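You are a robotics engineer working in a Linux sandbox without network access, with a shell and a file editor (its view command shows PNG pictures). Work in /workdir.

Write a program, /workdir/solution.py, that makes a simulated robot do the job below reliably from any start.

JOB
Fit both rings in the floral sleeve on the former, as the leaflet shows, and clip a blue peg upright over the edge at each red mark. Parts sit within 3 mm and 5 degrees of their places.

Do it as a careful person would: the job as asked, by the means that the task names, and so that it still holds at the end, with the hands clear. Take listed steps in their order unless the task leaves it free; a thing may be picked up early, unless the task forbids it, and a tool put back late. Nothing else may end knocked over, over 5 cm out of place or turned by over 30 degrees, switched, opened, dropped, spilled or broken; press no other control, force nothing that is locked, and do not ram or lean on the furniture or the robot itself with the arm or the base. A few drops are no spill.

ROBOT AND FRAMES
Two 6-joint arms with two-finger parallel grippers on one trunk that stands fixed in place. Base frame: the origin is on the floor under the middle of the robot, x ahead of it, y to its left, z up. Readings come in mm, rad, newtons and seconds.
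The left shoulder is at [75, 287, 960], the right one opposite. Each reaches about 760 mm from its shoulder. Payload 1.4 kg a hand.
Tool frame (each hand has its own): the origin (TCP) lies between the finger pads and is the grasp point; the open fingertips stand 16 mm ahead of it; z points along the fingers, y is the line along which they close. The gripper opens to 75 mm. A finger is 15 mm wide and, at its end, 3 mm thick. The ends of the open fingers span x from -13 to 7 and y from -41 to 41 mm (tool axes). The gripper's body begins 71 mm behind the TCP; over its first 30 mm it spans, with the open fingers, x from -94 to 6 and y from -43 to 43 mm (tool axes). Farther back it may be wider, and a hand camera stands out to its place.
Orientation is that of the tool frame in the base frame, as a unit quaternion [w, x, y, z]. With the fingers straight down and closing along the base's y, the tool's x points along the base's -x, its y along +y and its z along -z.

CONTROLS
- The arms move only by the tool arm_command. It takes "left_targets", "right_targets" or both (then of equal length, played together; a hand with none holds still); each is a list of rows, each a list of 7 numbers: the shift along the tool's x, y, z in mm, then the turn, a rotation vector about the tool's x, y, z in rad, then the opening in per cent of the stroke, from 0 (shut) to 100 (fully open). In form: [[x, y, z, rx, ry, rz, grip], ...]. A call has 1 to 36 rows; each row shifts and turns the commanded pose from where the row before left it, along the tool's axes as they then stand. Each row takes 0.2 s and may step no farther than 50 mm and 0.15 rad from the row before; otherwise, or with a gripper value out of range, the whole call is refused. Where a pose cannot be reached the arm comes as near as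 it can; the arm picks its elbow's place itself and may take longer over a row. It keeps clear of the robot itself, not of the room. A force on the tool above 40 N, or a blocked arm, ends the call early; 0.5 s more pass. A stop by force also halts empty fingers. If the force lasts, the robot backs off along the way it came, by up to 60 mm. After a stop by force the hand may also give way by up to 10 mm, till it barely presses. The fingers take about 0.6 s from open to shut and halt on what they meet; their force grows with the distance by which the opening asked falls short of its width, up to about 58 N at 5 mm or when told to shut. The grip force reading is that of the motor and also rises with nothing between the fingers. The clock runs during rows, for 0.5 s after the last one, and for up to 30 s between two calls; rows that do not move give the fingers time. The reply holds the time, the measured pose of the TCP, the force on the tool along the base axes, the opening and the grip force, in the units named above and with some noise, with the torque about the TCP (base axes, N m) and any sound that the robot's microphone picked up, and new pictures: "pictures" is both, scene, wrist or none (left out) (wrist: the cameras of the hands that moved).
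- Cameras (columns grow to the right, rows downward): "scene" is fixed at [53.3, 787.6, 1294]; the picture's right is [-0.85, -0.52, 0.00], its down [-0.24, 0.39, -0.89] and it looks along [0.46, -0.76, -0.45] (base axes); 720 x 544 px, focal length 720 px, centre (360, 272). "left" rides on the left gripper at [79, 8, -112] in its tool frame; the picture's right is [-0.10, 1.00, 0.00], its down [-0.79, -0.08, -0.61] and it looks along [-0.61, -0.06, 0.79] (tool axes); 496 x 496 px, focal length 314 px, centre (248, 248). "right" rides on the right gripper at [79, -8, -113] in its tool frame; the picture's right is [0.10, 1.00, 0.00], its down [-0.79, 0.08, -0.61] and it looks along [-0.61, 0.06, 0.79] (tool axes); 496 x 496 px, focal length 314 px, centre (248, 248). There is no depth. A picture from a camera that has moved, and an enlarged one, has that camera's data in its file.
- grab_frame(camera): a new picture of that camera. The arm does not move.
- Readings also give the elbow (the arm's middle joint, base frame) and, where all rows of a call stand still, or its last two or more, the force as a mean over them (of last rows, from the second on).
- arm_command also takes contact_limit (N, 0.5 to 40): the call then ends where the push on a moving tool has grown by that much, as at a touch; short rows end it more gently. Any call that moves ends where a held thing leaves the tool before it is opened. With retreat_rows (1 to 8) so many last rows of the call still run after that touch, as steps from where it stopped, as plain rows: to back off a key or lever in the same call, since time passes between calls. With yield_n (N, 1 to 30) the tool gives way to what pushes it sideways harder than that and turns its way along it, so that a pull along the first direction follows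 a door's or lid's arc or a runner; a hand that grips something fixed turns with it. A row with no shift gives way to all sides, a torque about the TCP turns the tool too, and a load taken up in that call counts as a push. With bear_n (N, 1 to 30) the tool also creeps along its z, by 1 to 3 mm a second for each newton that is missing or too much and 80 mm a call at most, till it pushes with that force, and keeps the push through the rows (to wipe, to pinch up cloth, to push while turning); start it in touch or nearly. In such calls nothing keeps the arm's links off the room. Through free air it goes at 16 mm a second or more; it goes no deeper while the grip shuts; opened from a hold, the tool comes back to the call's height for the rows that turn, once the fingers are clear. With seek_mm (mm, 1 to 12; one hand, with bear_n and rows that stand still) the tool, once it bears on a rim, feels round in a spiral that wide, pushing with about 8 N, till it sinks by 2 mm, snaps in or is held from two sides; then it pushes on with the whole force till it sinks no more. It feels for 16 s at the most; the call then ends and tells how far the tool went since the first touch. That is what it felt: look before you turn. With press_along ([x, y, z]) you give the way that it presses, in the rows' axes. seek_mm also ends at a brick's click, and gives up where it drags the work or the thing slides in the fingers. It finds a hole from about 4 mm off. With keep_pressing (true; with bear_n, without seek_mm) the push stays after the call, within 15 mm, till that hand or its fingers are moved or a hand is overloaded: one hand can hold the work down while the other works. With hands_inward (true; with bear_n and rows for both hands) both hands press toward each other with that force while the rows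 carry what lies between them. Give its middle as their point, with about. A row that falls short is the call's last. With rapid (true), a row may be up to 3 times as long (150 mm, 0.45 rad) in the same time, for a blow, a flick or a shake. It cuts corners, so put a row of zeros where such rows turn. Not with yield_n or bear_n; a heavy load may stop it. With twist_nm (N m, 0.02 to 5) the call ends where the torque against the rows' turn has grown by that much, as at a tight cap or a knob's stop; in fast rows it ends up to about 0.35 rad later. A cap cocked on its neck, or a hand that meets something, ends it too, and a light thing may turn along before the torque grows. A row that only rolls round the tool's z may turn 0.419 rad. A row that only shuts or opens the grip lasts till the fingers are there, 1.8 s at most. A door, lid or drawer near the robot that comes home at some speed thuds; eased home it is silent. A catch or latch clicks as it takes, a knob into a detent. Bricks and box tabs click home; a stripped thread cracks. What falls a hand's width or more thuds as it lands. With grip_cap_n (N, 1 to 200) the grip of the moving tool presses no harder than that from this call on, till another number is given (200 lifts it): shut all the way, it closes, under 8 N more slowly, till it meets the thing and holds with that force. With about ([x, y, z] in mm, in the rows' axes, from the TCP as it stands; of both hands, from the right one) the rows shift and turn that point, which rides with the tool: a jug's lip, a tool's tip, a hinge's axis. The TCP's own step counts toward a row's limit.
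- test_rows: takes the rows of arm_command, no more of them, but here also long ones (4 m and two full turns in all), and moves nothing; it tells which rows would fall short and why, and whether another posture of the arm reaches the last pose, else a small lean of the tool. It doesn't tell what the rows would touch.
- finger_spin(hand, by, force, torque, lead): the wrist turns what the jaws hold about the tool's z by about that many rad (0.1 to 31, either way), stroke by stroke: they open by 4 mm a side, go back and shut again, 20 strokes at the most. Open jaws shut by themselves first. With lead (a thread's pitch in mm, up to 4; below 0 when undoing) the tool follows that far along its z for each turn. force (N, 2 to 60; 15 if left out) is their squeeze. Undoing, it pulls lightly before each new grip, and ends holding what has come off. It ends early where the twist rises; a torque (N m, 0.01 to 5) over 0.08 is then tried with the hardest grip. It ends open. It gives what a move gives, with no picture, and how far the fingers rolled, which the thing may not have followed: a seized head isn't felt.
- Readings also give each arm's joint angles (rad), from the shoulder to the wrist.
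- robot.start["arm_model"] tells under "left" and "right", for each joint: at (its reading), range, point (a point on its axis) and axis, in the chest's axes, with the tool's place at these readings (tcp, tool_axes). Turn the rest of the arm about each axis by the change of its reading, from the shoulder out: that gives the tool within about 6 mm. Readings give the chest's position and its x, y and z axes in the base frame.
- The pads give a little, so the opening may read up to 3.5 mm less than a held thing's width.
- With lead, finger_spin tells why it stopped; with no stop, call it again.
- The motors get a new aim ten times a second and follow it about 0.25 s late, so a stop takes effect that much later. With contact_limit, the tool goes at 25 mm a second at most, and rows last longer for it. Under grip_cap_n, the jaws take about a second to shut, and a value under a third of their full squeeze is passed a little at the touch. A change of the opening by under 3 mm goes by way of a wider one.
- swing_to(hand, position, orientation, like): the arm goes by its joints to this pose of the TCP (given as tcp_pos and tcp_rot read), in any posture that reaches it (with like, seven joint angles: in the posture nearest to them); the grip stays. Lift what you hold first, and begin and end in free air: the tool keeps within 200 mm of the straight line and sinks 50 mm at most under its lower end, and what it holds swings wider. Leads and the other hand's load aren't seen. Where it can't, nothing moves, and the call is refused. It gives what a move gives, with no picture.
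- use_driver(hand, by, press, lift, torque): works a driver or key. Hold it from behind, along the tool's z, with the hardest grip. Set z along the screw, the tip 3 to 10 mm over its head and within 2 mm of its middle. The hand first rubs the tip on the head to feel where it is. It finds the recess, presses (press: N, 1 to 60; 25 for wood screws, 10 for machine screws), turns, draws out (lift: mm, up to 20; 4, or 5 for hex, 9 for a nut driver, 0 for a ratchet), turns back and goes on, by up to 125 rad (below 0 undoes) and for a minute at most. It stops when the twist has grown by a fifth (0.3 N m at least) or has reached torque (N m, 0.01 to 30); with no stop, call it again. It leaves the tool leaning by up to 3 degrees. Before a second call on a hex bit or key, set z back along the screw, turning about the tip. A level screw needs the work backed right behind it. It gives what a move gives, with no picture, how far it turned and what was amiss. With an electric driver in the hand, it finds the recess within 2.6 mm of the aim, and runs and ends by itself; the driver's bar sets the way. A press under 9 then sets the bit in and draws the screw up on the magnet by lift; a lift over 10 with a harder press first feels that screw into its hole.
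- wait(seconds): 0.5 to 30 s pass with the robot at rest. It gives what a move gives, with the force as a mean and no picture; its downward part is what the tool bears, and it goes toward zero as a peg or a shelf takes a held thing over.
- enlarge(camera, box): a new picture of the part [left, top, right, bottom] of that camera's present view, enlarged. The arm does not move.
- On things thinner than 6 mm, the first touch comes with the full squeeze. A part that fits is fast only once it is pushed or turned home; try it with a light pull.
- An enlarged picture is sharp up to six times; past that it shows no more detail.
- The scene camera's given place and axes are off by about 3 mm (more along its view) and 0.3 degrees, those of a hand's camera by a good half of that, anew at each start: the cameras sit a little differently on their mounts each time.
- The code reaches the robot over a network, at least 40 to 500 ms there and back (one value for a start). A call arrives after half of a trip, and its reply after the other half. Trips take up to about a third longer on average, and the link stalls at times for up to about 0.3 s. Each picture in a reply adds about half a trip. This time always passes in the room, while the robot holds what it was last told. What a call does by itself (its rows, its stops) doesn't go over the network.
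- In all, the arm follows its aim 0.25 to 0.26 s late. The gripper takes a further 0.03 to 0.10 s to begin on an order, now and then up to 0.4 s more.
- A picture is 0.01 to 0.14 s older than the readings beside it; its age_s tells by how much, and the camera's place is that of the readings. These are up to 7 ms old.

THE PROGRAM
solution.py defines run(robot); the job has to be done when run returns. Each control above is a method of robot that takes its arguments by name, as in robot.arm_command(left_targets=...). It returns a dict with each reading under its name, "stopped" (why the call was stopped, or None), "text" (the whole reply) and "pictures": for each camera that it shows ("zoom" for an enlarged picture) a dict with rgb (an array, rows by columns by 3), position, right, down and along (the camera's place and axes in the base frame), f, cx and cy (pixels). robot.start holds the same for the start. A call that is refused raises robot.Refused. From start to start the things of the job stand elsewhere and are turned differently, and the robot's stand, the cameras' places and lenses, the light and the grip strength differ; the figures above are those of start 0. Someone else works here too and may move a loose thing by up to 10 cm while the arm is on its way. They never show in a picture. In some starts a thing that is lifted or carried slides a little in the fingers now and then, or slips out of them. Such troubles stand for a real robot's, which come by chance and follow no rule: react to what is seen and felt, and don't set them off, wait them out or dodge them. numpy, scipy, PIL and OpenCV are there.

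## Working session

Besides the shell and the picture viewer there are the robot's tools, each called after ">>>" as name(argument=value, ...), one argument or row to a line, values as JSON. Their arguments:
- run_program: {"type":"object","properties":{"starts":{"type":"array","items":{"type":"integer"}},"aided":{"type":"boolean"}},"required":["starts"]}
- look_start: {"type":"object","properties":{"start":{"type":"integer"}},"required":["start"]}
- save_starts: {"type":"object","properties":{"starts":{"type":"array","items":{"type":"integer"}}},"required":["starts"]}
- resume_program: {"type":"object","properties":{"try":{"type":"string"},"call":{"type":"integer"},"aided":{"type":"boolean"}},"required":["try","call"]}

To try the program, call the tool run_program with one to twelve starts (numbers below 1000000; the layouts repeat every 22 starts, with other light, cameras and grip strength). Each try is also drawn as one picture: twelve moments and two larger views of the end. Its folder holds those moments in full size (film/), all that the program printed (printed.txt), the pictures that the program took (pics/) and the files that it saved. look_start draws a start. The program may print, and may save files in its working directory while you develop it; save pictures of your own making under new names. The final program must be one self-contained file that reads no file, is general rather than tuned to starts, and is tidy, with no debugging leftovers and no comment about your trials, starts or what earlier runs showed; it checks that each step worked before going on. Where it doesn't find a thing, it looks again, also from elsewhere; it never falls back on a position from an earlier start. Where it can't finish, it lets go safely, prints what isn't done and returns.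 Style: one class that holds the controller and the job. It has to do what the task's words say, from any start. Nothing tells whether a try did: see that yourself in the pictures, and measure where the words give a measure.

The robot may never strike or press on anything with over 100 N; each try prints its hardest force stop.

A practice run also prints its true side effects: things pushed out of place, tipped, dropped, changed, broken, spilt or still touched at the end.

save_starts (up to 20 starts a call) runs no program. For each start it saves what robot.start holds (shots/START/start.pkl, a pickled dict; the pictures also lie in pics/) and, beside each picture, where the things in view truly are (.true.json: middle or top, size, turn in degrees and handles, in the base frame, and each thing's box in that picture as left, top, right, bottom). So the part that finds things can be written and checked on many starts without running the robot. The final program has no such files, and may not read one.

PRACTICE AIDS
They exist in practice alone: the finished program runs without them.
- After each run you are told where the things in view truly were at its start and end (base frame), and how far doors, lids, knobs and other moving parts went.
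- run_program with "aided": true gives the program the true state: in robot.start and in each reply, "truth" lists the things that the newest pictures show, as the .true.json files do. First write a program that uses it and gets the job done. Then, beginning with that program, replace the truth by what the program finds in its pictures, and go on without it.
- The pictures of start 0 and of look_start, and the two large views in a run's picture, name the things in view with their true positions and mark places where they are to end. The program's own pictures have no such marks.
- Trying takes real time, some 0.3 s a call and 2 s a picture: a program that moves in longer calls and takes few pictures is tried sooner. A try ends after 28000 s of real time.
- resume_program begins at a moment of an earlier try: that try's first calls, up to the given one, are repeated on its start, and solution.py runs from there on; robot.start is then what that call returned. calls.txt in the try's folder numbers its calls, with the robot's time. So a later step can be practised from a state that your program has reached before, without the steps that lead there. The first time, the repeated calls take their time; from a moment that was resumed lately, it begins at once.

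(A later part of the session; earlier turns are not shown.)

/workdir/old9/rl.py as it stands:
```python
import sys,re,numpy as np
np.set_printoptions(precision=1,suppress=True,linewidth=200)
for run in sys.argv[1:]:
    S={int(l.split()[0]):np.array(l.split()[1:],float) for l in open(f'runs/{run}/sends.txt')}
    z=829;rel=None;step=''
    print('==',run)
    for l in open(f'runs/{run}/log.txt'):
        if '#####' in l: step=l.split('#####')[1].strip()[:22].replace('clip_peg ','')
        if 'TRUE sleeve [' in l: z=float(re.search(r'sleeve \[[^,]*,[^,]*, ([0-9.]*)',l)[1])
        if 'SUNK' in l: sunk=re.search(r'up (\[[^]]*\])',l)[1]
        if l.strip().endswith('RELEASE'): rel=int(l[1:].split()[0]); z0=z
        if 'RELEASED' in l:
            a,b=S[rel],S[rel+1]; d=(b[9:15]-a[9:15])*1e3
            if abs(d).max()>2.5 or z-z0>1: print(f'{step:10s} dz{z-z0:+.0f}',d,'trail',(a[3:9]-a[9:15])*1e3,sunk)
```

```bash
cd /workdir && cat rl.py; sed -n 186,203p runs/050_start29/log.txt | cut -c1-260; sed -n 1,30p kit.py
```

```text
import glob,re,sys,numpy as np
num=lambda s:[float(x) for x in re.findall(r'-?\d+\.?\d*',s)]
for f in sorted(glob.glob(f'/workdir/runs/{sys.argv[1]}/log.txt')):
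    out=[]; clip=False; z=None
    for l in open(f):
        b=l.split('] ',1)[-1]
        if '#####' in b and 'press' not in b: clip='clip' in b; h=b.split()[2][0] if clip else ''
        if b.startswith('SUNK'): z=num(b)[2]
        if b.startswith('placed spoked') and clip: v=num(b); out.append('%s%.1f'%(h,v[3]))
    if len(out)>=3: print(f[14:-8],' '.join(out[:9]))
[184 t246] peg error 22.0 [-0.92 -0.25  1.94] [-0.18  0.05 -0.14]
[185 t246] TRUE sleeve [635.0, 40.0, 829.0] ring [635.  41. 888.] 4:-4.5 5:-3.5
[185 t249] SUNK left ahead,side,up [-0.2 -0.3 -0.5] [-0.2  0.3  0.2] spare 36 trail [  1. -22.  15. -17.   1.  -1.]
[186 t249] TRUE sleeve [635.0, 41.0, 830.0] ring [635.  42. 890.] 4:-2.5 5:-1.5
[186 t251] LEVERS 4:8.7 5:8.8 | clip_peg release_peg let_go set_grip
[189 t253]   L61r sc0.71 [ 0.  -0.2  0.1][-0. -0. -0.] board:166/0.96 former:317/0.91 1:411/0.87
[189 t253] shade moved [-0.62  1.46  1.39] [ 0.58  0.57 -0.  ] 0.87
[189 t253]   L62r sc0.60 [-0.  -0.2 -0.4][-0.  -0.1  0. ] board:166/0.96 former:319/0.91 sleeve:293/0.94 spoked:365/0.45 8:58/0.84 0:43/0.93
[189 t253] refit 5 0.93 45 0.91 [ 0.19  0.45 -0.23]
[189 t253] refit 5 0.93 45 0.91 [-0.09 -0.35  0.28]
[190 t253]   L63l sc0.56 [-0.2 -0.3  0.4][ 0.  -0.1  0.1] board:25/1.00 former:171/0.88 sleeve:95/0.81 spoked:225/0.54 8:45/0.62 0:81/0.73
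[190 t253]   L64l sc0.72 [-0.6 -0.2  0.4][ 0.  -0.2  0.1] board:25/1.00 former:165/0.92 sleeve:107/0.88 spoked:230/0.92 8:45/0.91 0:82/0.72
[190 t253] WIDE
[190 t253] RISE 0.72 0.8
[190 t253] placed spoked [-0.16  0.21  2.37] 4.36 230 0.92
[190 t253] placed sleeve [1.47 0.38 0.72] 0.8 107 0.88
[190 t253] peg placed 5 [-1.47 -1.58 -0.03] [ 0.38 -1.25 -4.24] 82 0.72
[190 t253] ##### clip_peg right 6
from arm import *
from itertools import product

# ---------------------------------------------------------------- the kit
# The board's frame lies on its top face, in the middle of the former's nest. Lengths are in mm.

RING = 71.5                      # radius of both rings, to the middle of the wire
SLEEVE, SLEEVE_HEIGHT = 75.0, 110.0
LEDGE, STEP_TOP, POST_TOP = 22.0, 30.0, 135.2
RIM = LEDGE + SLEEVE_HEIGHT
HUB, HUB_TOP = 20.0, 12.5
MARKS = (20 + 40 * np.arange(9)) * DEG
PLAIN_REST, SLEEVE_REST, SPOKED_REST = np.array([[-105, 345, 15.5], [0, 190, 0], [-5, -240, 15.5]])
PEG_SLOTS = [np.array([-175.2, -136.0 - 31 * k, 57.0]) for k in range(9)]
PEG_JAW, PEG_HANDLE = 40.0, 33.0               # from the pivot to either end
PEG_ON_RAIL, PEG_CLIPPED, PEG_OPEN = np.array([9.7, 11, 14.7]) * DEG    # angles between its halves
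PEG_RISE = 25.0                                # from the clipped edge up to the pivot
PEG_CREEP = (3.8, 3, 2, 2, 1.8, 2, 1.6, 0.4, 0)    # how far each peg in turn rides up while the later ones are fitted
PEG_HOVER = 22.0                               # the height over its place at which a peg is lined up
JAWS = pose(-Z * 30)                           # the part of a peg that is lined up, and how closely (mm, degrees)
JAWS_WITHIN = spread([1.2, 1.7, 4], [1.8, 1.8, 3])
RAIL_END = -400.0                              # the last place for a peg along the rail
POST_WIDTH = 17.5
SEAT = 130.4                                   # height of the spoked ring's wire in the notches
HOME = {'plain': LEDGE + 1.5, 'sleeve': LEDGE, 'spoked': SEAT}    # heights at which the parts lie on the former
CORNER = np.array([6.5, 0, 16.0])              # the lowest point of leaning fingers, in the tool's frame
DRAWN_BACK = pose(-Z * 65)                     # a step back along the fingers that takes them clear of the shade


def board_solids():
```

```bash
cd /workdir && for r in 050_start37 050_start27 048_start11 048_start2; do echo == $r; grep -n -i "sunk\|peg error\|peg placed\|TROUBLE\|hold down" runs/$r/log.txt | cut -c1-150 | grep -B3 -A4 TROUBLE | head -34; done; cat dev.py | head -90
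```

```text
== 050_start37
680:[510 t707] ## hold down
692:[516 t718] SUNK left ahead,side,up [1.5 0.9 5.9] [ 0.1 -0.5 -0.1] spare 44 trail [  1.  -9.  11. -12.  -8.   5.]
700:[521 t724] SUNK left ahead,side,up [ 4.1 -3.  16.4] [ 1.6 -2.   0.4] spare 46 trail [-0.  6. 12.  3. -2.  2.]
702:[522 t725] TROUBLE a peg does not get down over the edge
724:[536 t741] peg error 22.0 [-0.09 -0.28 -0.27] [ 0.07 -0.1  -0.08]
725:[536 t741] ## hold down
736:[541 t751] SUNK left ahead,side,up [ 5.9 -4.1 16.4] [ 1.4 -1.8 -0. ] spare 43 trail [ 0. -4. 34. -9. -4.  1.]
738:[542 t752] TROUBLE a peg does not get down over the edge
758:[554 t766] peg error 22.0 [ 1.07  0.29 -4.87] [0.51 0.15 0.  ]
764:[558 t770] peg error 22.0 [ 0.    0.38 -1.97] [ 0.21  0.   -0.15]
765:[558 t770] ## hold down
774:[565 t782] SUNK left ahead,side,up [ 3.6 -3.6 15.9] [ 1.6 -1.7  0.1] spare 45 trail [-2.  6. 20. -6. -2. -1.]
776:[566 t783] TROUBLE a peg does not get down over the edge
794:[580 t799] peg error 22.0 [ 0.56 -0.82  0.35] [-0.1  -0.04 -0.1 ]
795:[580 t799] ## hold down
806:[587 t811] SUNK left ahead,side,up [ 1.8  0.9 -1.8] [ 0.  -0.5 -0.1] spare 49 trail [  1. -20.  20. -18.  -6.  -2.]
814:[592 t817] SUNK left ahead,side,up [ 0.6  0.3 -1. ] [ 0.3 -0.3 -0. ] spare 50 trail [  1. -16.  12. -14.  -3.  -1.]
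== 050_start27
230:[222 t247] SUNK left ahead,side,up [-1.9  0.2 -0.3] [ 1.1 -1.3  1. ] spare 72 trail [ -0. -16.  11. -20.   2.  -0.]
239:[229 t254] SUNK left ahead,side,up [-0.5  1.1 -1.5] [ 1.5 -1.5  0.2] spare 71 trail [  2. -18.   7. -11.   0.  -1.]
247:[234 t260] SUNK left ahead,side,up [ 5.7 -3.5 17.6] [ 2.3 -2.7 -0.2] spare 64 trail [ 2. -5. 26.  1. -3.  1.]
249:[235 t261] TROUBLE a peg does not get down over the edge
264:[245 t268] peg error 22.0 [ 0.49  0.56 -1.24] [ 0.27 -0.13 -0.12]
267:[246 t271] SUNK left ahead,side,up [-0.3  0.5 -2. ] [ 1.3 -0.9  0.1] spare 69 trail [  1. -22.  17. -23.   0.  -4.]
277:[252 t277] SUNK left ahead,side,up [-0.2  1.2 -0.8] [ 1.  -0.8 -0.5] spare 67 trail [  2. -19.  13. -20.   1.  -1.]
290:[257 t281] peg placed 5 [ 0.13  0.96 -1.02] [-0.87  0.15 -2.74] 50 0.62
== 048_start11
195:[197 t191] peg error 22.0 [-2.59  1.31 -1.14] [0.01 0.3  0.14]
200:[200 t193] peg error 22.0 [-0.86  1.79 -1.72] [ 0.23  0.05 -0.09]
202:[201 t195] SUNK right ahead,side,up [ 4.5 -2.9 16.8] [ 0.9 -2.2  0.1] spare 31 trail [ 2. -6. 23. -2.  3. -3.]
203:[201 t195] TROUBLE a peg does not get down over the edge
221:[215 t206] peg error 22.0 [ 0.91  1.96 -2.46] [-0.32  0.09  0.4 ]
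226:[218 t208] peg error 22.0 [ 0.34  1.57 -0.15] [-0.01  0.08  0.08]
228:[219 t210] SUNK right ahead,side,up [ 0.2 -0.6  2. ] [ 0.4 -1.  -0. ] spare 35 trail [  2. -15.  13. -14.   3.  -2.]
234:[223 t215] SUNK right ahead,side,up [-0.4 -0.4 -0.6] [ 0.2 -0.4  0.4] spare 34 trail [  2. -18.  17. -20.   6.  -3.]
--
793:[577 t696] SUNK left ahead,side,up [-0.3  0.8  4.5] [ 0.1 -0.6  0. ] spare 43 trail [ 0. -5. -1. -7. -2.  1.]
800:[581 t700] SUNK left ahead,side,up [ 0.6  0.3 -1.7] [-0.  -0.6 -0. ] spare 44 trail [ -0. -16.  -2.   2.  -4.   1.]
807:[584 t704] SUNK left ahead,side,up [ 6.1 -3.3 15.8] [ 1.3 -2.  -0.2] spare 40 trail [-1. -3. 17.  9. -2.  1.]
808:[584 t704] TROUBLE a peg does not get down over the edge
831:[598 t719] peg error 22.0 [ 1.45  0.27 -2.85] [-0.12  0.08 -0.52]
836:[601 t721] peg error 22.0 [ 0.93  1.08 -3.08] [-0.03  0.08 -0.68]
837:[601 t721] ## hold down
848:[606 t730] SUNK left ahead,side,up [0.6 1.1 1.9] [ 0.4 -1.   0.4] spare 47 trail [  2. -15.  15. -18.  -4.   1.]
== 048_start2
530:[409 t556] peg error 22.0 [-0.78  0.95 -0.32] [ 0.12 -0.02  0.04]
531:[409 t556] ## hold down
541:[415 t566] SUNK left ahead,side,up [ 4.4 -3.8 15.8] [ 1.2 -1.7 -0.1] spare 47 trail [ 1. -3. 22. -3. -2.  5.]
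542:[415 t566] TROUBLE a peg does not get down over the edge
560:[428 t580] peg error 22.0 [-0.86  0.46  0.75] [-0.03  0.1   0.08]
561:[428 t580] ## hold down
571:[434 t591] SUNK left ahead,side,up [ 0.3  0.2 -1.1] [-0.  -0.  -0.2] spare 50 trail [ -0. -23.  17. -18.  -2.   4.]
579:[438 t596] SUNK left ahead,side,up [ 0.9  0.5 -0.9] [-0.1 -0.  -0.3] spare 49 trail [ -1. -19.   6.  -7.  -2.   3.]
import pickle, base64, zlib, time as _time, traceback
from PIL import Image as _Image
np.set_printoptions(precision=2, suppress=True, linewidth=220)
_n=[0]; SAVE=False
_log=open('log.txt','w',buffering=1)
def _debug(self,*a):
    print(f'[{self.robot.count} t{self.readings.get("time_s",0):.0f}]',*[round(float(x),2) if isinstance(x,(float,np.floating)) else x for x in a],file=_log)
Job.debug=_debug
_last=[None,None]
def _debug_look(self, hand, view, result, load=None):
    if load is None or _last[0] is not view:
        _n[0]+=1; _last[0]=view; _last[1]=view.rgb.copy()
    im=_last[1]
    if result.edges is not None:
        for p,h in zip(result.edges.pixel.round().astype(int).clip(0,np.array(im.shape[1::-1])-1),result.edges.hit): im[p[1],p[0]]=((0,255,0) if load is None else (255,255,0)) if h else (255,0,255)
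    _Image.fromarray(im[::-1,::-1]).save(f'L{_n[0]:03d}_{hand[0]}.jpg',quality=90,subsampling=0)
    items=result.things.items() if isinstance(result.things,dict) else zip(self.world,result.things)
    e=offset(result.camera.pose@inv(self.arms[hand].mount),self.tool(hand)) if load is None else offset(result.things['load'].pose,load.pose)
    self.debug(f'  L{_n[0]}{hand[0]} sc{result.score:.2f} {e[:3].round(1)}{(e[3:]/DEG).round(1)}',' '.join(f'{k}:{t.seen}/{t.share:.2f}' for k,t in items if t.seen and (isinstance(k,str) or t.doubt.any())))
Job.debug_look=_debug_look
Job.verbose=False
def _debug_settle(self,hand,error,change,done):
    if self.verbose: self.debug('    s',error.round(1),(change*1000).round(1),(done*1000).round(1),'sag',(self.arms[hand].sag*1000).round(0))
Job.debug_settle=_debug_settle
Job.debug_settled=lambda self,hand,n,e: self.debug('   settled',n,e[:3].round(1),(e[3:]/DEG).round(1))
def skeleton(j,hand,q):
    ch=j.arms[hand].chain; m=np.eye(4); pts=[]
    for p,ax,an in zip(ch.points,ch.axes,q-ch.at):
        pts.append(apply(m,p)); m=m@about(p,ax*an)
    T=j.truly(hand,j.posture(hand,q)); pts=apply(inv(j.board),pts)
    wrist=apply(T,ch.wrist)
    sp=[(p,45) for p in np.linspace(pts[2],pts[3],8)]+[(p,50) for p in np.linspace(pts[3],wrist,3)]+[(p,45) for p in np.linspace(wrist,apply(T,[-44,0,-110]),4)]
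    sp+=[(apply(T,c),r) for c,r in (((-44,0,-86),62),((-22,0,-40),45),((0,0,0),24),((86,0,-122),22))]
    return np.array([np.r_[p,r] for p,r in sp])
def arm_gap(j,hand,q):
    a,b=skeleton(j,hand,q),skeleton(j,other(hand),j.arms[other(hand)].q)
    return (np.linalg.norm(a[:,None,:3]-b[:,:3],axis=2)-a[:,3:]-b[:,3]).min()
Job.checks=False
def _debug_go(self,hand,qs):
    if not self.checks or len(qs)<2: return
    ch=self.arms[hand].chain
    p=np.array([inverse(ch,forward(ch,q)[0])[1:] for q in qs]).min(0)
    who=' '.join(f.name for f in traceback.extract_stack()[-5:-2])
    if p[0]<3 or p[1]<0.02: self.debug('UNREACH',hand,p.round(2),who)
    if self.world and self.arms[hand].sightings:
        c=[self.clearance(hand,self.truly(hand,self.posture(hand,q)),max(self.width(hand),self.arms[hand].grip*0.75)) for q in qs]
        if min(c)<10: self.debug('NEAR',hand,np.round(c).astype(int).tolist(),who)
        g=min(arm_gap(self,hand,q) for q in qs)
        if g<45: self.debug('ARMS',hand,round(g),who)
Job.debug_go=_debug_go
_sends=open('sends.txt','w',buffering=1)
def _debug_send(self,rows):
  for hand in rows:
    n=len(rows[hand]); a=self.arms[hand]; print(self.robot.count,int(hand=='right'),n,self.readings['time_s'],*a.aim.round(5),*a.q.round(5),*self.readings[hand+'_contact_force'],*self.readings[hand+'_ft_torque'],file=_sends)
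Job.debug_send=_debug_send
class Counted:
    def __init__(s,robot,count=0): s._r=robot; s.count=count; s.start=robot.start; s.Refused=robot.Refused; s.truth={}
    def __getattr__(s,n):
        f=getattr(s._r,n)
        def g(*a,**k):
            s.count+=1
            return f(*a,**k)
        return g
def save(j,tag):
    d=dict(vars(j)); r=d.pop('robot'); d['readings']={k:v for k,v in d['readings'].items() if k not in('pictures','truth')}
    for a in j.arms.values(): a.lens=Rec(f=a.lens.f,centre=a.lens.centre,size=a.lens.size); a.bodies={}
    open(f'state_{r.count}_{tag}.pkl','wb').write(pickle.dumps((r.count,d))); j.debug('=== saved',tag)
def restore(robot,blob):
    count,d=pickle.loads(zlib.decompress(base64.b64decode(blob)))
    j=Job.__new__(Job); vars(j).update(d); j.robot=Counted(robot,count)
    return j
def begin(robot):
    return restore(robot,STATE) if STATE else Job(Counted(robot))
Job.debug_slid=lambda self,yes: yes and self.debug('SLID')
def _debug_step(self,step):
    if SAVE and self.world and hasattr(self.robot,'_r'): save(self,f'before_{step[0].__name__}')
    self.debug('#####',step[0].__name__,*step[1:])
Job.debug_step=_debug_step
Job.debug_wide=lambda self,yes: yes and self.debug('WIDE')
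def _truth(j,t):
    t=t.get('things',[]) if isinstance(t,dict) else t
    d={x['name']:x for x in t}
    if 'spoked ring' not in d or d['spoked ring']['centre'][2]<880: return
    c=np.array(d['spoked ring']['centre']); yaw=d['spoked ring']['yaw']
    f=yaw_of(j.world['spoked'].pose) if 'spoked' in j.world else 0
    pegs=sorted((int(round((wrap(bearing(np.array(x['centre'])-c)-f)/DEG-20)/40))%9,x['centre'][2]-905.5) for x in t if x['name']=='blue peg' and x['centre'][2]>880)
    line=f"TRUE sleeve {d.get('floral sleeve',{}).get('centre')} ring {c} "+' '.join(f'{k}:{z:+.1f}' for k,z in pegs)
    if line!=_tl[0]: j.debug(line)
    _tl[0]=line
    if 'floral sleeve' in d: _tl[1]=d['floral sleeve']['centre'][2]
```

```bash
cd /workdir && sed -n 668,740p runs/050_start37/log.txt | cut -c1-200; sed -n 90,140p dev.py; sed -n 66,80p kit.py
```

```text
[503 t702]   L150l sc0.74 [0.7 2.  0.2][ 0.  -0.   0.3] former:57/0.84 sleeve:59/0.88 spoked:178/0.96 1:70/1.00 5:58/0.93 4:47/0.94
[503 t702]   L150l sc0.65 [-0.1  0.1 -2.3][ 0.5  0.  -1.8] load:60/0.83
[504 t702]   L151r sc0.62 [-0.1  0.  -0.2][-0.1 -0.1  0.1] board:32/0.94 former:118/0.69 sleeve:109/0.87 spoked:278/0.75 8:68/0.85 0:54/0.89 7:58/0.76 6:35/0.71 5:34/0.71 4:74/0.86
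[504 t702]   L151r sc0.73 [-0.6  0.   0.3][ 0.  -0.  -0.2] load:46/0.93
[505 t702] TRUE sleeve [635.0, -8.0, 831.0] ring [635.  -9. 888.] 0:+1.5 1:+1.5 2:+17.5 4:-0.5 5:+1.5 6:+0.5 7:+0.5 8:-1.5
[506 t704] TRUE sleeve [635.0, -8.0, 831.0] ring [635.  -9. 888.] 0:+1.5 1:+1.5 2:+21.5 4:-0.5 5:+1.5 6:+0.5 7:+0.5 8:-1.5
[507 t705]    settled 2 [-0.8 -0.5  1.1] [-0.5  0.3 -0.2]
[509 t707]   L152l sc0.73 [-0.6 -1.4 -0. ][-0.   0.  -0.2] former:68/0.82 sleeve:68/0.88 spoked:201/0.95 1:59/0.97 5:58/0.86 4:45/0.96
[509 t707]   L152l sc0.74 [ 0.1 -0.  -0.1][ 0.1 -0.1 -0. ] load:55/0.91
[510 t707]   L153r sc0.63 [ 0.1  0.1 -0.1][-0.  -0.1  0. ] board:32/0.97 former:118/0.71 sleeve:109/0.91 spoked:277/0.78 8:68/0.88 0:47/0.87 7:58/0.79 6:35/0.71 5:32/0.69 4:73/0.92
[510 t707]   L153r sc0.73 [-0.2 -0.  -0. ][ 0.   0.  -0.4] load:43/0.91
[510 t707] peg error 22.0 [-0.32  1.46 -1.28] [ 0.45 -0.44 -0.42]
[510 t707] ## hold down
[511 t707] TRUE sleeve [635.0, -8.0, 831.0] ring [635.  -9. 888.] 0:+1.5 1:+1.5 2:+22.5 4:-0.5 5:+1.5 6:+0.5 7:+0.5 8:-1.5
[511 t711] LEVERS 1:12.1 5:9.9 6:9.2 | reach_over_edge travel follow play
[513 t712]   L154r sc0.54 [-0.2  0.  -0.8][ 0.   0.  -0.1] board:20/1.00 sleeve:79/0.81 spoked:14/0.14 8:62/0.71 0:51/0.63 7:35/0.91 6:50/0.68 1:1/0.00 5:16/0.88 4:29/0.55
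[513 t712]   L155r sc0.62 [-1.2 -2.1 -1.5][0.2 0.1 0.1] board:21/1.00 sleeve:82/0.82 8:62/0.79 0:51/0.73 7:36/0.89 6:50/0.84 1:3/1.00 5:16/0.94 4:29/0.55
[513 t712] WIDE
[513 t712] press place right 59.23 130.75 108.07 13.08
[513 t712]    settled 0 [-2.5  1.4 -1.9] [ 0.2 -0.   0.2]
[514 t714] LEVERS 4:12.0 5:9.9 6:9.2 | reach_over_edge go follow play
[515 t715]    settled 1 [0.9 0.1 1.9] [ 0.1 -0.2 -0.2]
[516 t715] TRUE sleeve [634.0, -9.0, 831.0] ring [635.  -9. 889.] 0:+1.5 1:+0.5 2:+6.5 4:+0.5 5:+2.5 6:+1.5 7:+1.5 8:-1.5
[516 t718] LEVERS 1:12.1 5:9.9 6:9.0 | seat_peg sink follow play
[516 t718] SUNK left ahead,side,up [1.5 0.9 5.9] [ 0.1 -0.5 -0.1] spare 44 trail [  1.  -9.  11. -12.  -8.   5.]
[517 t718] TRUE sleeve [634.0, -9.0, 831.0] ring [635. -10. 889.] 0:+1.5 1:+0.5 2:+30.5 4:+0.5 5:+2.5 6:+1.5 7:+1.5 8:-1.5
[517 t719] LEVERS 4:12.0 5:9.9 6:9.2 | seat_peg rise follow play
[518 t719] TRUE sleeve [634.0, -9.0, 831.0] ring [635. -10. 889.] 0:+1.5 1:+0.5 2:+21.5 4:+0.5 5:+2.5 6:+1.5 7:+1.5 8:-1.5
[520 t721] TRUE sleeve [634.0, -9.0, 831.0] ring [635. -10. 889.] 0:+1.5 1:+0.5 2:+20.5 4:+0.5 5:+2.5 6:+1.5 7:+1.5 8:-1.5
[520 t721]   L156l sc0.73 [-0.4 -1.5  0.2][ 0.1 -0.1 -0.2] former:61/0.90 sleeve:64/0.97 spoked:202/0.93 6:2/0.00 1:59/1.00 5:58/0.93 4:47/0.91
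[520 t721]    settled 0 [0.4 0.4 1.4] [ 0.1 -0.1  0.5]
[521 t721] TRUE sleeve [634.0, -9.0, 831.0] ring [636. -10. 889.] 0:+1.5 1:+0.5 2:+17.5 4:+0.5 5:+3.5 6:+2.5 7:+1.5 8:-1.5
[521 t724] SUNK left ahead,side,up [ 4.1 -3.  16.4] [ 1.6 -2.   0.4] spare 46 trail [-0.  6. 12.  3. -2.  2.]
[522 t724] TRUE sleeve [634.0, -9.0, 831.0] ring [635.  -9. 889.] 0:+1.5 1:+0.5 2:+22.5 4:+0.5 5:+2.5 6:+1.5 7:+1.5 8:-1.5
[522 t725] TROUBLE a peg does not get down over the edge
[523 t725] TRUE sleeve [634.0, -9.0, 831.0] ring [635.  -9. 889.] 0:+1.5 1:+0.5 2:+23.5 4:+0.5 5:+2.5 6:+1.5 7:+1.5 8:-1.5
[523 t727] LEVERS 1:11.9 5:9.9 6:9.2 | lift_off go follow play
[524 t730] LEVERS 0:10.5 1:11.9 4:12.0 | stand_by travel follow play
[525 t730] TRUE sleeve [634.0, -9.0, 831.0] ring [635.  -9. 889.] 0:+1.5 1:+0.5 2:+39.5 4:+0.5 5:+2.5 6:+1.5 7:+1.5 8:-1.5
[526 t731] TRUE sleeve [634.0, -9.0, 831.0] ring [635.  -9. 889.] 0:+1.5 1:+0.5 2:+69.5 4:+0.5 5:+2.5 6:+1.5 7:+1.5 8:-1.5
[527 t733] TRUE sleeve [634.0, -9.0, 831.0] ring [635.  -9. 889.] 0:+1.5 1:+0.5 2:+35.5 4:+0.5 5:+2.5 6:+1.5 7:+1.5 8:-1.5
[529 t735]   L157l sc0.77 [-0.2 -0.   0.2][ 0.1 -0.  -0. ] former:32/0.75 sleeve:54/1.00 spoked:158/0.96 1:64/1.00 5:59/0.95 4:50/0.92
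[529 t735]   L157l sc0.67 [ 0.6 -0.2 -0.3][-0.3 -0.5  0.2] load:53/0.79
[530 t735]   L158r sc0.59 [-0.7  0.5  0.4][0.1 0.  0. ] board:33/0.94 former:122/0.63 sleeve:109/0.66 spoked:283/0.77 8:75/0.81 0:58/0.90 7:58/0.95 6:44/0.45 1:7/0.86 5:48/0.73 4:73/0.92
[530 t735]   L159r sc0.62 [-1.1 -0.2  0.4][ 0.1  0.1 -0. ] board:33/0.94 former:121/0.63 sleeve:112/0.70 spoked:279/0.79 8:75/0.83 0:57/0.88 7:58/0.95 6:41/0.51 1:8/1.00 5:48/0.75 4:77/0.91
[530 t735]   L159r sc0.76 [-0.8  0.1  0.4][-0.1  0.6  0.7] load:54/0.94
[531 t735] TRUE sleeve [634.0, -9.0, 831.0] ring [635.  -9. 889.] 0:+1.5 1:+0.5 2:+21.5 4:+0.5 5:+2.5 6:+1.5 7:+1.5 8:-1.5
[532 t738] TRUE sleeve [634.0, -9.0, 831.0] ring [635.  -9. 889.] 0:+1.5 1:+0.5 2:+25.5 4:+0.5 5:+2.5 6:+1.5 7:+1.5 8:-1.5
[533 t739] TRUE sleeve [634.0, -9.0, 831.0] ring [635.  -9. 889.] 0:+1.5 1:+0.5 2:+23.5 4:+0.5 5:+2.5 6:+1.5 7:+1.5 8:-1.5
[533 t740]    settled 2 [-0.3  1.1 -1. ] [ 0.   0.  -0.5]
[534 t740] TRUE sleeve [634.0, -9.0, 831.0] ring [635.  -9. 889.] 0:+1.5 1:+0.5 2:+22.5 4:+0.5 5:+2.5 6:+1.5 7:+1.5 8:-1.5
[535 t741]   L160l sc0.75 [-0.5 -0.5 -0.2][ 0.1  0.  -0.1] former:60/0.78 sleeve:62/0.97 spoked:198/0.94 1:59/1.00 5:58/0.97 4:48/0.90
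[535 t741]   L160l sc0.75 [ 0.1 -0.1 -0.1][-0.1 -0.  -0. ] load:52/0.94
[536 t741]   L161r sc0.60 [-0.2 -0.1  0.1][ 0.1  0.  -0.1] board:32/0.94 former:123/0.66 sleeve:111/0.68 spoked:283/0.77 8:75/0.80 0:48/0.85 7:58/0.95 6:46/0.50 1:10/0.70 5:48/0.71 4:73/0.97
[536 t741]   L162r sc0.61 [-0.2 -0.4  0.1][ 0.1 -0.  -0. ] board:32/0.94 former:121/0.67 sleeve:112/0.70 spoked:279/0.77 8:77/0.78 0:48/0.85 7:57/0.96 6:43/0.56 1:10/0.80 5:48/0.71 4:73/0.95
[536 t741]   L162r sc0.71 [-0.  -0.  -0.1][ 0.  -0.  -0.5] load:42/0.88
[536 t741] peg error 22.0 [-0.09 -0.28 -0.27] [ 0.07 -0.1  -0.08]
[536 t741] ## hold down
[537 t741] TRUE sleeve [634.0, -9.0, 831.0] ring [635.  -9. 889.] 0:+1.5 1:+0.5 2:+21.5 4:+0.5 5:+2.5 6:+1.5 7:+1.5 8:-1.5
[537 t745] LEVERS 1:11.9 5:9.9 6:9.2 | reach_over_edge travel follow play
[539 t746]   L163r sc0.57 [-0.9 -0.5 -2.1][ 0.2  0.  -0.1] board:28/1.00 sleeve:82/0.80 spoked:21/0.19 8:64/0.78 0:51/0.80 7:36/0.78 6:49/0.80 5:16/1.00 4:29/0.48
[539 t746]   L164r sc0.65 [-1.6 -1.8 -2.1][0.2 0.  0. ] board:28/1.00 sleeve:84/0.82 8:62/0.77 0:51/0.78 7:36/0.86 6:50/0.84 1:8/1.00 5:16/0.88 4:25/0.56
[539 t746] WIDE
[539 t746] press place right 59.5 129.31 106.57 13.61
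[539 t746]    settled 0 [-3.   2.7 -1.7] [0.2 0.5 0.4]
[540 t749] LEVERS 4:12.0 5:9.9 6:9.2 | reach_over_edge go follow play
[540 t749]    settled 0 [ 0.6  0.6 -3.9] [-0.1 -0.2 -0. ]
[541 t749] TRUE sleeve [634.0, -9.0, 831.0] ring [636. -10. 889.] 0:+1.5 1:+0.5 2:+16.5 4:+0.5 5:+3.5 6:+2.5 7:+1.5 8:-0.5
[541 t751] SUNK left ahead,side,up [ 5.9 -4.1 16.4] [ 1.4 -1.8 -0. ] spare 43 trail [ 0. -4. 34. -9. -4.  1.]
[542 t751] TRUE sleeve [634.0, -9.0, 831.0] ring [636. -10. 889.] 0:+1.5 1:+0.5 2:+26.5 4:+0.5 5:+3.5 6:+2.5 7:+1.5 8:-1.5
[542 t752] TROUBLE a peg does not get down over the edge
[543 t752] TRUE sleeve [634.0, -9.0, 831.0] ring [636. -10. 889.] 0:+1.5 1:+0.5 2:+27.5 4:+0.5 5:+3.5 6:+2.5 7:+1.5 8:-1.5
[543 t754] LEVERS 1:11.8 5:9.9 6:9.2 | lift_off go follow play
    if 'floral sleeve' in d: _tl[1]=d['floral sleeve']['centre'][2]
_tl=['',829]
_note=Job.note
def _note2(self,reply):
    if 'heard' in reply: self.debug('HEARD',reply['heard'],' '.join(f.name for f in traceback.extract_stack()[-7:-2]))
    if reply.get('truth') and self.world: _truth(self,reply['truth'])
    return _note(self,reply)
Job.note=_note2

def _debug_sunk(self,hand,goal,point):
    a=self.arms[hand]; T=self.tool(hand); e=offset(T@pose(point),goal@pose(point)); ax=tool_axes(bearing(goal[:3,1])-np.pi/2,0)
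    self.debug('SUNK',hand,'ahead,side,up',np.array([-ax[:,0]@e[:3],ax[:,1]@e[:3],e[2]]).round(1),(ax.T@e[3:]/DEG).round(1),'spare',round(inverse(a.chain,forward(a.chain,a.q)[0])[1]),'trail',((a.aim-a.q)*1e3).round())
Job.debug_sunk=_debug_sunk

def things(j):
    t=j.readings.get('truth',[]); return t.get('things',[]) if isinstance(t,dict) else t
def levers(j):
    t=things(j); r=[x for x in t if x['name']=='spoked ring']
    if not r or r[0]['centre'][2]<880 or 'spoked' not in j.world: return {}
    c=np.array(r[0]['centre']); f=(r[0]['yaw']+90)*DEG
    return dict(sorted((int(round((wrap(bearing(np.array(x['pivot'])-c)-f)/DEG-20)/40))%9,x['now']) for x in t if x['name']=='blue peg lever' and x['pivot'][2]>880 and np.linalg.norm((x['pivot']-c)[:2])<90))
_lv=['']
_note3=Job.note
def _note4(self,reply):
    r=_note3(self,reply)
    if reply.get('truth') and self.world:
        line=' '.join(f'{k}:{a}' for k,a in levers(self).items() if a<14.6)
        if line and line!=_lv[0]: self.debug('LEVERS',line,'|',' '.join(f.name for f in traceback.extract_stack()[-6:-2])); _lv[0]=line
    return r
Job.note=_note4
Job.debug_push=lambda s,m,w:None
def _debug_bear(self,places,forces):
    for h,p in places.items(): self.debug('bearing',h,max(forces),forces[-1],(apply(self.tool(h),CORNER)-apply(p,CORNER)).round(1),'F',self.readings[h+'_contact_force'])
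Job.debug_bear=_debug_bear
def true_peg(j,mark):
    t=[x for x in things(j) if x['name']=='blue peg']; r=[x for x in things(j) if x['name'] in('spoked ring','floral sleeve')]
    if not t or not r: return np.nan
    p=j.world[j.clipped[mark]].pose[:2,3]+r[0]['centre'][:2]
    x=min(t,key=lambda x:np.linalg.norm(x['centre'][:2]-p))
    return x['centre'][2]-905.5 if np.linalg.norm(x['centre'][:2]-p)<20 else np.nan
    return [drum(0, SLEEVE_HEIGHT, SLEEVE - 0.2, hollow=True, pitch=3)]


def peg_solids(gape, place=np.eye(4)):
    """A peg about its pivot: z up along the line between its halves, x across them."""
    half = [(0.2, 5 - PEG_JAW), (3.1, 0.4 - PEG_JAW), (4.7, 0.4 - PEG_JAW), (6, 3 - PEG_JAW), (6, PEG_HANDLE),
            (4.2, PEG_HANDLE), (0.2, 0)]
    corners = np.array([[x, y, z] for x, z in half for y in (-4.5, 4.5)]) @ turn(Y * -gape / 2).T
    return [hull(apply(place, corners * [side, 1, 1]), BLUE, 4.0, creases=False, least=3) for side in (-1, 1)]


def racked_peg(slot):
    return pose(PEG_SLOTS[slot], turn(Y * PEG_ON_RAIL / 2))
```

```bash
cd /workdir && cat pz.py | head -30; python3 pz.py '04[89]*'; python3 pz.py '050*'
```

```text
import glob,re,sys,numpy as np
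np.set_printoptions(precision=2,suppress=True,linewidth=200)
num=lambda s:[float(x) for x in re.findall(r'-?\d+\.?\d*',s)]
rows=[]
for f in sorted(glob.glob(f'/workdir/runs/{sys.argv[1]}/log.txt')):
    true={}; sunk=None; mark=None; n=0; ns=0; tz=np.nan; wait=False; rise=0
    for l in open(f):
        b=l.split('] ',1)[-1]
        if b.startswith('TRUE'):
            true={int(k):float(z) for k,z in re.findall(r'(\d):([+-][\d.]+)',b)}; sz=num(b)[2] if 'None' not in b else np.nan
        elif '##### clip_peg' in b: mark=int(b.split()[-1]); hand=b.split()[-2]; n+=1; ns=0
        elif '#####' in b and 'press' not in b: mark=None
        elif b.startswith('SUNK') and mark is not None: sunk=num(b)[:3]; tz=true.get(mark,np.nan); ns+=1; rise0=rise
        elif b.startswith('RISE'): rise=num(b)[0]
        elif b.startswith('peg placed') and mark is not None and sunk:
            v=num(b); rows.append([int(re.search(r'(\d+)_',f[14:])[1]),int(re.search(r'start(\d+)',f)[1]),n,ns,sunk[2],tz,true.get(mark,np.nan),v[3],rise0,rise,sz-829,v[1],v[2],*v[4:7]]); sunk=None
r=np.array(rows); r=r[np.isfinite(r).all(1)&(abs(r[:,6])<6)&(r[:,9]<3.5)]
tgt0=0.4*r[:,8]-.25*(11-r[:,2])+.2; tgt=0.4*r[:,9]-.25*(10-r[:,2])
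def st(n,x): print(f'{n:34s} mean {x.mean():5.2f} sd {x.std():.2f}  max {abs(x).max():.1f}')
print(len(r),'sinks per peg',r[:,3].mean())
st('sunk z by readings',r[:,4]); st('true held - (target+sunk)',r[:,5]-tgt0-r[:,4]); st('true after - true held',r[:,6]-r[:,5]); st('true after - (target+sunk)',r[:,6]-tgt0-r[:,4])
st('true after - vision after',r[:,6]-r[:,7]-tgt); st('rise est - true',r[:,9]-r[:,10])
for k,nm in enumerate(('radial','tang','lean side','lean out','twist')): st(nm,r[:,11+k])
for run in sorted({(a,b) for a,b in r[:,:2]}):
    m=(r[:,:2]==run).all(1); print(np.array(run,int),'true-(tgt+sunk)',(r[:,6]-tgt0-r[:,4])[m].round(1),'true-vis',(r[:,6]-r[:,7]-tgt)[m].round(1))
79 sinks per peg 1.9873417721518987
sunk z by readings                 mean -0.03 sd 0.62  max 1.5
true held - (target+sunk)          mean -0.25 sd 0.87  max 4.0
true after - true held             mean  0.01 sd 0.63  max 2.0
true after - (target+sunk)         mean -0.23 sd 0.95  max 4.0
true after - vision after          mean -0.01 sd 0.95  max 5.6
rise est - true                    mean  0.18 sd 0.47  max 1.2
radial                             mean  0.14 sd 0.61  max 2.5
tang                               mean  0.14 sd 0.81  max 3.7
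lean side                          mean -0.33 sd 0.86  max 3.0
lean out                           mean  0.13 sd 0.62  max 1.6
twist                              mean  0.21 sd 1.90  max 5.5
[48  0] true-(tgt+sunk) [-0.3 -0.1  0.9 -1.4  0.1 -0.5 -1.  -0.6  0.2] true-vis [-0.2  0.6  0.4 -0.2  0.1 -0.3 -0.5  0.1 -0.6]
[48  2] true-(tgt+sunk) [ 0.2  0.1  0.3  0.  -2.   1.  -0.2  0.4  1.1  0.5] true-vis [ 0.   0.4 -0.6 -0.  -1.8  0.   0.2  1.3  1.6  0.4]
[48  9] true-(tgt+sunk) [-0.2 -0.4  0.  -0.7  0.   0.1 -0.5 -1.4  0.7 -2.4] true-vis [ 0.3  0.   0.3  0.2  0.4  0.7  0.2  0.6  0.7 -0.9]
[48 11] true-(tgt+sunk) [ 0.4  0.1 -0.   0.4 -0.8 -0.7  0.3  0.1  0.6  1. ] true-vis [0.7 1.3 0.  0.8 1.4 1.  0.2 0.  1.1 0.4]
[49  1] true-(tgt+sunk) [-1.5 -1.3 -0.3 -1.4  0.1  0.  -1.1  0.2  0.3  1.4] true-vis [-0.4 -0.3 -0.5 -1.4 -0.2 -0.  -1.4 -0.4  0.2  0.5]
[49  3] true-(tgt+sunk) [ 0.9 -1.1  0.4  0.1 -0.5 -2.4 -0.9  0.1 -0.4  4.  -1.6] true-vis [-0.7 -0.7  0.3 -1.8 -0.6 -1.  -0.9 -0.3 -0.4  5.6 -0.2]
[49 14] true-(tgt+sunk) [-0.2 -0.6 -0.9 -1.1 -1.7 -0.3 -0.9 -0.1  0.3  0. ] true-vis [-0.3 -0.8 -1.8 -0.1 -0.7 -0.4 -1.  -0.8 -0.4 -0.1]
[49 16] true-(tgt+sunk) [-0.4 -0.7  0.1 -0.8 -2.3  0.2 -0.3 -0.4  1. ] true-vis [-0.3  0.2  0.1 -0.2 -0.7 -0.1 -1.   0.2  0.8]
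77 sinks per peg 1.844155844155844
sunk z by readings                 mean  0.05 sd 0.57  max 1.2
true held - (target+sunk)          mean -0.45 sd 0.59  max 2.1
true after - true held             mean  0.00 sd 0.66  max 2.0
true after - (target+sunk)         mean -0.45 sd 0.79  max 2.2
true after - vision after          mean -0.61 sd 0.82  max 3.2
rise est - true                    mean  0.07 sd 0.59  max 2.2
radial                             mean  0.14 sd 0.49  max 1.5
tang                               mean  0.12 sd 0.85  max 3.6
lean side                          mean -0.36 sd 0.64  max 2.2
lean out                           mean  0.27 sd 0.76  max 2.7
twist                              mean  0.06 sd 2.29  max 5.5
[50 27] true-(tgt+sunk) [-2.2 -0.7 -0.1 -0.2 -0.8 -1.4 -1.2 -1.9 -1.7 -1.  -0.6 -1.3] true-vis [-1.2 -0.4  0.4  0.3 -0.2  0.9  0.5 -2.1 -1.9 -1.2  0.3 -1.3]
[50 29] true-(tgt+sunk) [-2.1  0.9 -0.7 -0.2] true-vis [-1.8  0.2 -1.1 -1.1]
[50 30] true-(tgt+sunk) [-0.9 -0.3  0.  -0.6 -0.3 -0.1 -0.7  0.1  0.2] true-vis [-0.3 -0.4 -0.3 -0.8 -0.8 -1.2 -1.3 -0.6  1.3]
[50 35] true-(tgt+sunk) [-0.5 -0.2  0.1  0.6 -1.3 -1.  -0.9  0.   0.2] true-vis [-0.9 -0.5  0.1  0.5  0.4 -1.4 -1.4 -0.1 -0.6]
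[50 37] true-(tgt+sunk) [-1.2  0.6  0.3 -0.2 -1.7 -1.7 -0.   0.2  0.9  0.5  0.8] true-vis [-1.9  0.3 -0.2 -0.9  0.4 -0.3 -2.1 -1.2 -1.   0.7 -0.5]
[50 39] true-(tgt+sunk) [-0.7 -1.3  0.3  0.2 -1.6 -1.8  0.2  0.4 -0.2  0.2] true-vis [-2.  -0.5  0.6  0.3  0.3 -1.5 -1.2 -0.3 -0.1 -0.4]
[50 40] true-(tgt+sunk) [-1.7 -0.1 -0.   0.6 -0.3  0.1 -1.   0.7 -0.4 -0.4  0.1 -0.4] true-vis [-1.1  0.1 -0.   0.1 -0.8 -3.2 -1.4 -1.3 -1.9 -1.4 -0.1 -0.5]
[50 41] true-(tgt+sunk) [-0.9 -0.7  1.  -0.  -2.  -1.6 -0.  -0.6 -0.  -0.4] true-vis [-1.2 -0.  -0.  -1.1 -0.2 -0.  -0.8 -1.  -0.5 -0.7]
```

```bash
cd /workdir && python3 tm.py '0[45][890]*' | grep -E "^==|end" | grep -A1 -E "048|049|050" | grep -v "^--" | paste - - | cut -c1-120; python3 tm.py '050_start27' | cut -c1-170 | head -16;  python3 tm.py '050_start40' | cut -c1-170 | head -14
```

```text
== 048_start0	       end s+1(+1.1) -0.5 -0.5 +0.5 -1.5 +0.5 +1.5 +0.5 +0.5 +0.5  PRESS
== 048_start11	       end s+1(+0.7) +3.5 +1.5 +1.5 +3.5 +0.5 +2.5 +2.5 +1.5 -0.5  PRESS
== 048_start2	       end s+1(+1.1) +2.5 +1.5 +1.5 +0.5 -0.5 +1.5 +1.5 +0.5 -1.5  PRESS
== 048_start9	       end s+1(+1.4) +2.5 +2.5 -0.5 +0.5 +1.5 +1.5 +1.5 +0.5 -1.5  PRESS
== 049_start1	       end s+1(+1.6) +0.5 +0.5 -1.5 +0.5 -0.5 +1.5 +1.5 -0.5 +2.5  PRESS
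== 049_start14	       end s+1(+0.7) +2.5 +1.5 +0.5 +0.5 +1.5 +1.5 +2.5 +0.5 +0.5 
== 049_start16	       end s+1(+0.9) -0.5 -1.5 -1.5 -0.5 -1.5 +1.5 +0.5 +1.5 +1.5  PRESS
== 049_start3	       end s+1(+0.5) +2.5 +1.5 +0.5 +0.5 -0.5 +1.5 +1.5 +0.5 -0.5  PRESS
== 050_start27	       end s+1(+3.0) +2.5 +1.5 +2.5 +2.5 -0.5 +0.5 +0.5 -0.5 +0.5  PRESS PRESS PRESS
== 050_start29	       end s+1(+2.2) -1.5 -1.5 -1.5 +0.5   .    .    .    .    .  
== 050_start30	       end s+1(+0.4) -1.5 -0.5 +0.5 +0.5 +0.5 +1.5 +1.5 +0.5 +0.5 
== 050_start35	       end s+2(+0.7) +1.5 +0.5 +0.5 -0.5 -0.5 +1.5 +0.5 -0.5 +0.5  PRESS
== 050_start37	       end s+1(+0.9) -0.5 +2.5 +1.5 +0.5 -0.5 +2.5 +1.5 -0.5 +1.5  PRESS
== 050_start39	       end s+1(+0.2) -0.5 -0.5 +0.5 +0.5 -1.5 +1.5 +0.5 -0.5 +0.5  PRESS
== 050_start40	       end s+1(+0.7) +2.5 +2.5 +1.5 +0.5 +0.5 +1.5 +1.5 -0.5 +1.5  PRESS PRESS
== 050_start41	       end s+1(+0.2) +1.5 -0.5 -0.5 +0.5 -0.5 +1.5 +0.5 +1.5 +0.5  PRESS
== 050_start27
  189 t200 s+0(+0.0) -3.5   .    .    .    .    .    .    .    .  peg4[+0.0 +0.4 -0.0|-0 +0] turn +1.0
  257 t281 s+0(-0.1) -2.5 -3.5   .    .    .    .    .    .    .  peg5[+0.1 +1.0 -1.0|-1 +0] turn -0.3 -1.5 +17.6 TROUBLE a peg does not get down over the edge -2.0 -0.8
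  307 t344 s+0(-0.1) -2.5 -3.5 -1.5   .    .    .    .    .    .  peg6[-0.2 +0.1 -0.1|+0 +1] +3.3 +1.7 -1.6 -1.8 +0.4
  348 t396 s+0(-0.7) -1.5 -2.5 -1.5 -2.5   .    .    .    .    .  peg7[+0.4 +1.4 -1.1|-1 +1] turn -1.3 -0.7
  391 t460 s+1(+0.7) -1.5 -2.5 -0.5 -1.5 -3.5   .    .    .    .  peg8[+0.6 -1.0 -2.3|-1 +0] turn hold -1.1
  427 t504 s+1(-0.4) -0.5 -0.5 +0.5 +1.5 -1.5   .    .    .    .  peg8[+0.8 -3.6 -1.0|+0 +1] hold +1.6 +0.9
  458 t543 s+1(+0.9) -0.5 -0.5 +1.5 +2.5 -2.5   .    .    .    .  peg8[+0.8 +0.6 -2.1|-1 -0] hold +0.2
  487 t593 s+1(+2.0) +0.5 -0.5 +1.5 +2.5 -2.5 -2.5   .    .    .  peg0[+0.3 +2.4 -0.2|-1 +1] hold +0.1
  518 t632 s+1(+1.6) +0.5 +0.5 +1.5 +2.5 -2.5 -2.5   .    .    .  peg0[+0.6 +1.2 -0.3|-1 +2] hold -0.5
  560 t692 s+2(+2.2) +1.5 +0.5 +1.5 +2.5 -2.5 -1.5 -1.5   .    .  peg1[+0.2 +0.4 -0.4|+1 +1] turn hold SURPRISE left [-1.2   1.18 -0.96] [-0.41  0.76  0. -0.4
  615 t773 s+3(+2.2) +2.5 +1.5 +2.5 +3.5 -0.5 +0.5 +0.5 -0.5   .  peg2[+0.1 +0.8 -1.1|-0 +1] turn turn hold -0.2
  665 t859 s+1(+2.9) +2.5 +1.5 +2.5 +2.5 -0.5 +0.5 +0.5 -0.5 -0.5 peg3[+0.5 +1.1 -0.1|-1 +2] hold +0.2 PRESS
       end s+1(+3.0) +2.5 +1.5 +2.5 +2.5 -0.5 +0.5 +0.5 -0.5 +0.5  PRESS PRESS PRESS
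== 050_start40
  178 t214 s+0(-0.1) -3.5   .    .    .    .    .    .    .    .  peg4[+0.1 -0.5 -0.1|-2 +0] turn +1.6 +0.5
  218 t278 s+0(+0.3) -3.5 -1.5   .    .    .    .    .    .    .  peg5[-0.1 -0.2 +0.3|-1 +0] turn -2.0 +0.7
  247 t317 s+0(+0.3) -2.5 -1.5 -0.5   .    .    .    .    .    .  peg6[+0.1 -0.3 +1.2|-0 -1] -1.9 +1.2
  278 t362 s+0(+0.4) -2.5 -1.5 -0.5 -1.5   .    .    .    .    .  peg7[+0.3 -0.1 -0.2|-1 +0] turn -0.7
  321 t427 s+1(+1.1)   .  -0.5 -0.5 -1.5 -2.5   .    .    .    .  peg8[+0.4 +0.6 -0.8|+0 +1] turn -1.5 -1.1
  414 t588 s+1(+3.2) -0.5 +0.5 +0.5 -0.5 -1.5 +0.5   .    .    .  peg0[-0.8 +0.8 +3.4|-0 -0] hold +1.0 PRESS PRESS PRESS
  448 t636 s+1(+1.7) -0.5 +0.5 +0.5 -0.5 -1.5 -0.5   .    .    .  peg0[+0.1 +0.4 +1.2|+0 +1] hold +0.3
  487 t698 s+1(+1.4) +0.5 +0.5 +0.5 -0.5 -1.5 -0.5 +0.5   .    .  peg1[+0.6 +0.7 +2.0|+1 +1] turn hold -0.1
  518 t740 s+2(+1.7) +1.5 +1.5 +1.5 -0.5 -1.5 -0.5 +0.5   .    .  peg1[+0.6 -0.2 +2.5|+0 +0] hold +1.1
  547 t780 s+2(+1.9) +1.5 +1.5 +1.5 +0.5 -0.5 -0.5 -0.5   .    .  peg1[+0.7 +0.5 +0.9|+1 +1] hold +0.0
  595 t859 s+2(+2.5) +1.5 +1.5 +1.5   .  +0.5 +1.5 +0.5 +0.5   .  peg2[-0.1 -0.6 +0.1|-1 +0] turn turn +0.2
  656 t960 s+1(+2.1) +2.5 +1.5 +1.5 +0.5 +0.5 +1.5 +0.5 -1.5 +0.5 peg3[-0.5 +0.6 +0.4|-1 +0] hold +0.2 PRESS
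       end s+1(+0.7) +2.5 +2.5 +1.5 +0.5 +0.5 +1.5 +1.5 -0.5 +1.5  PRESS PRESS
```

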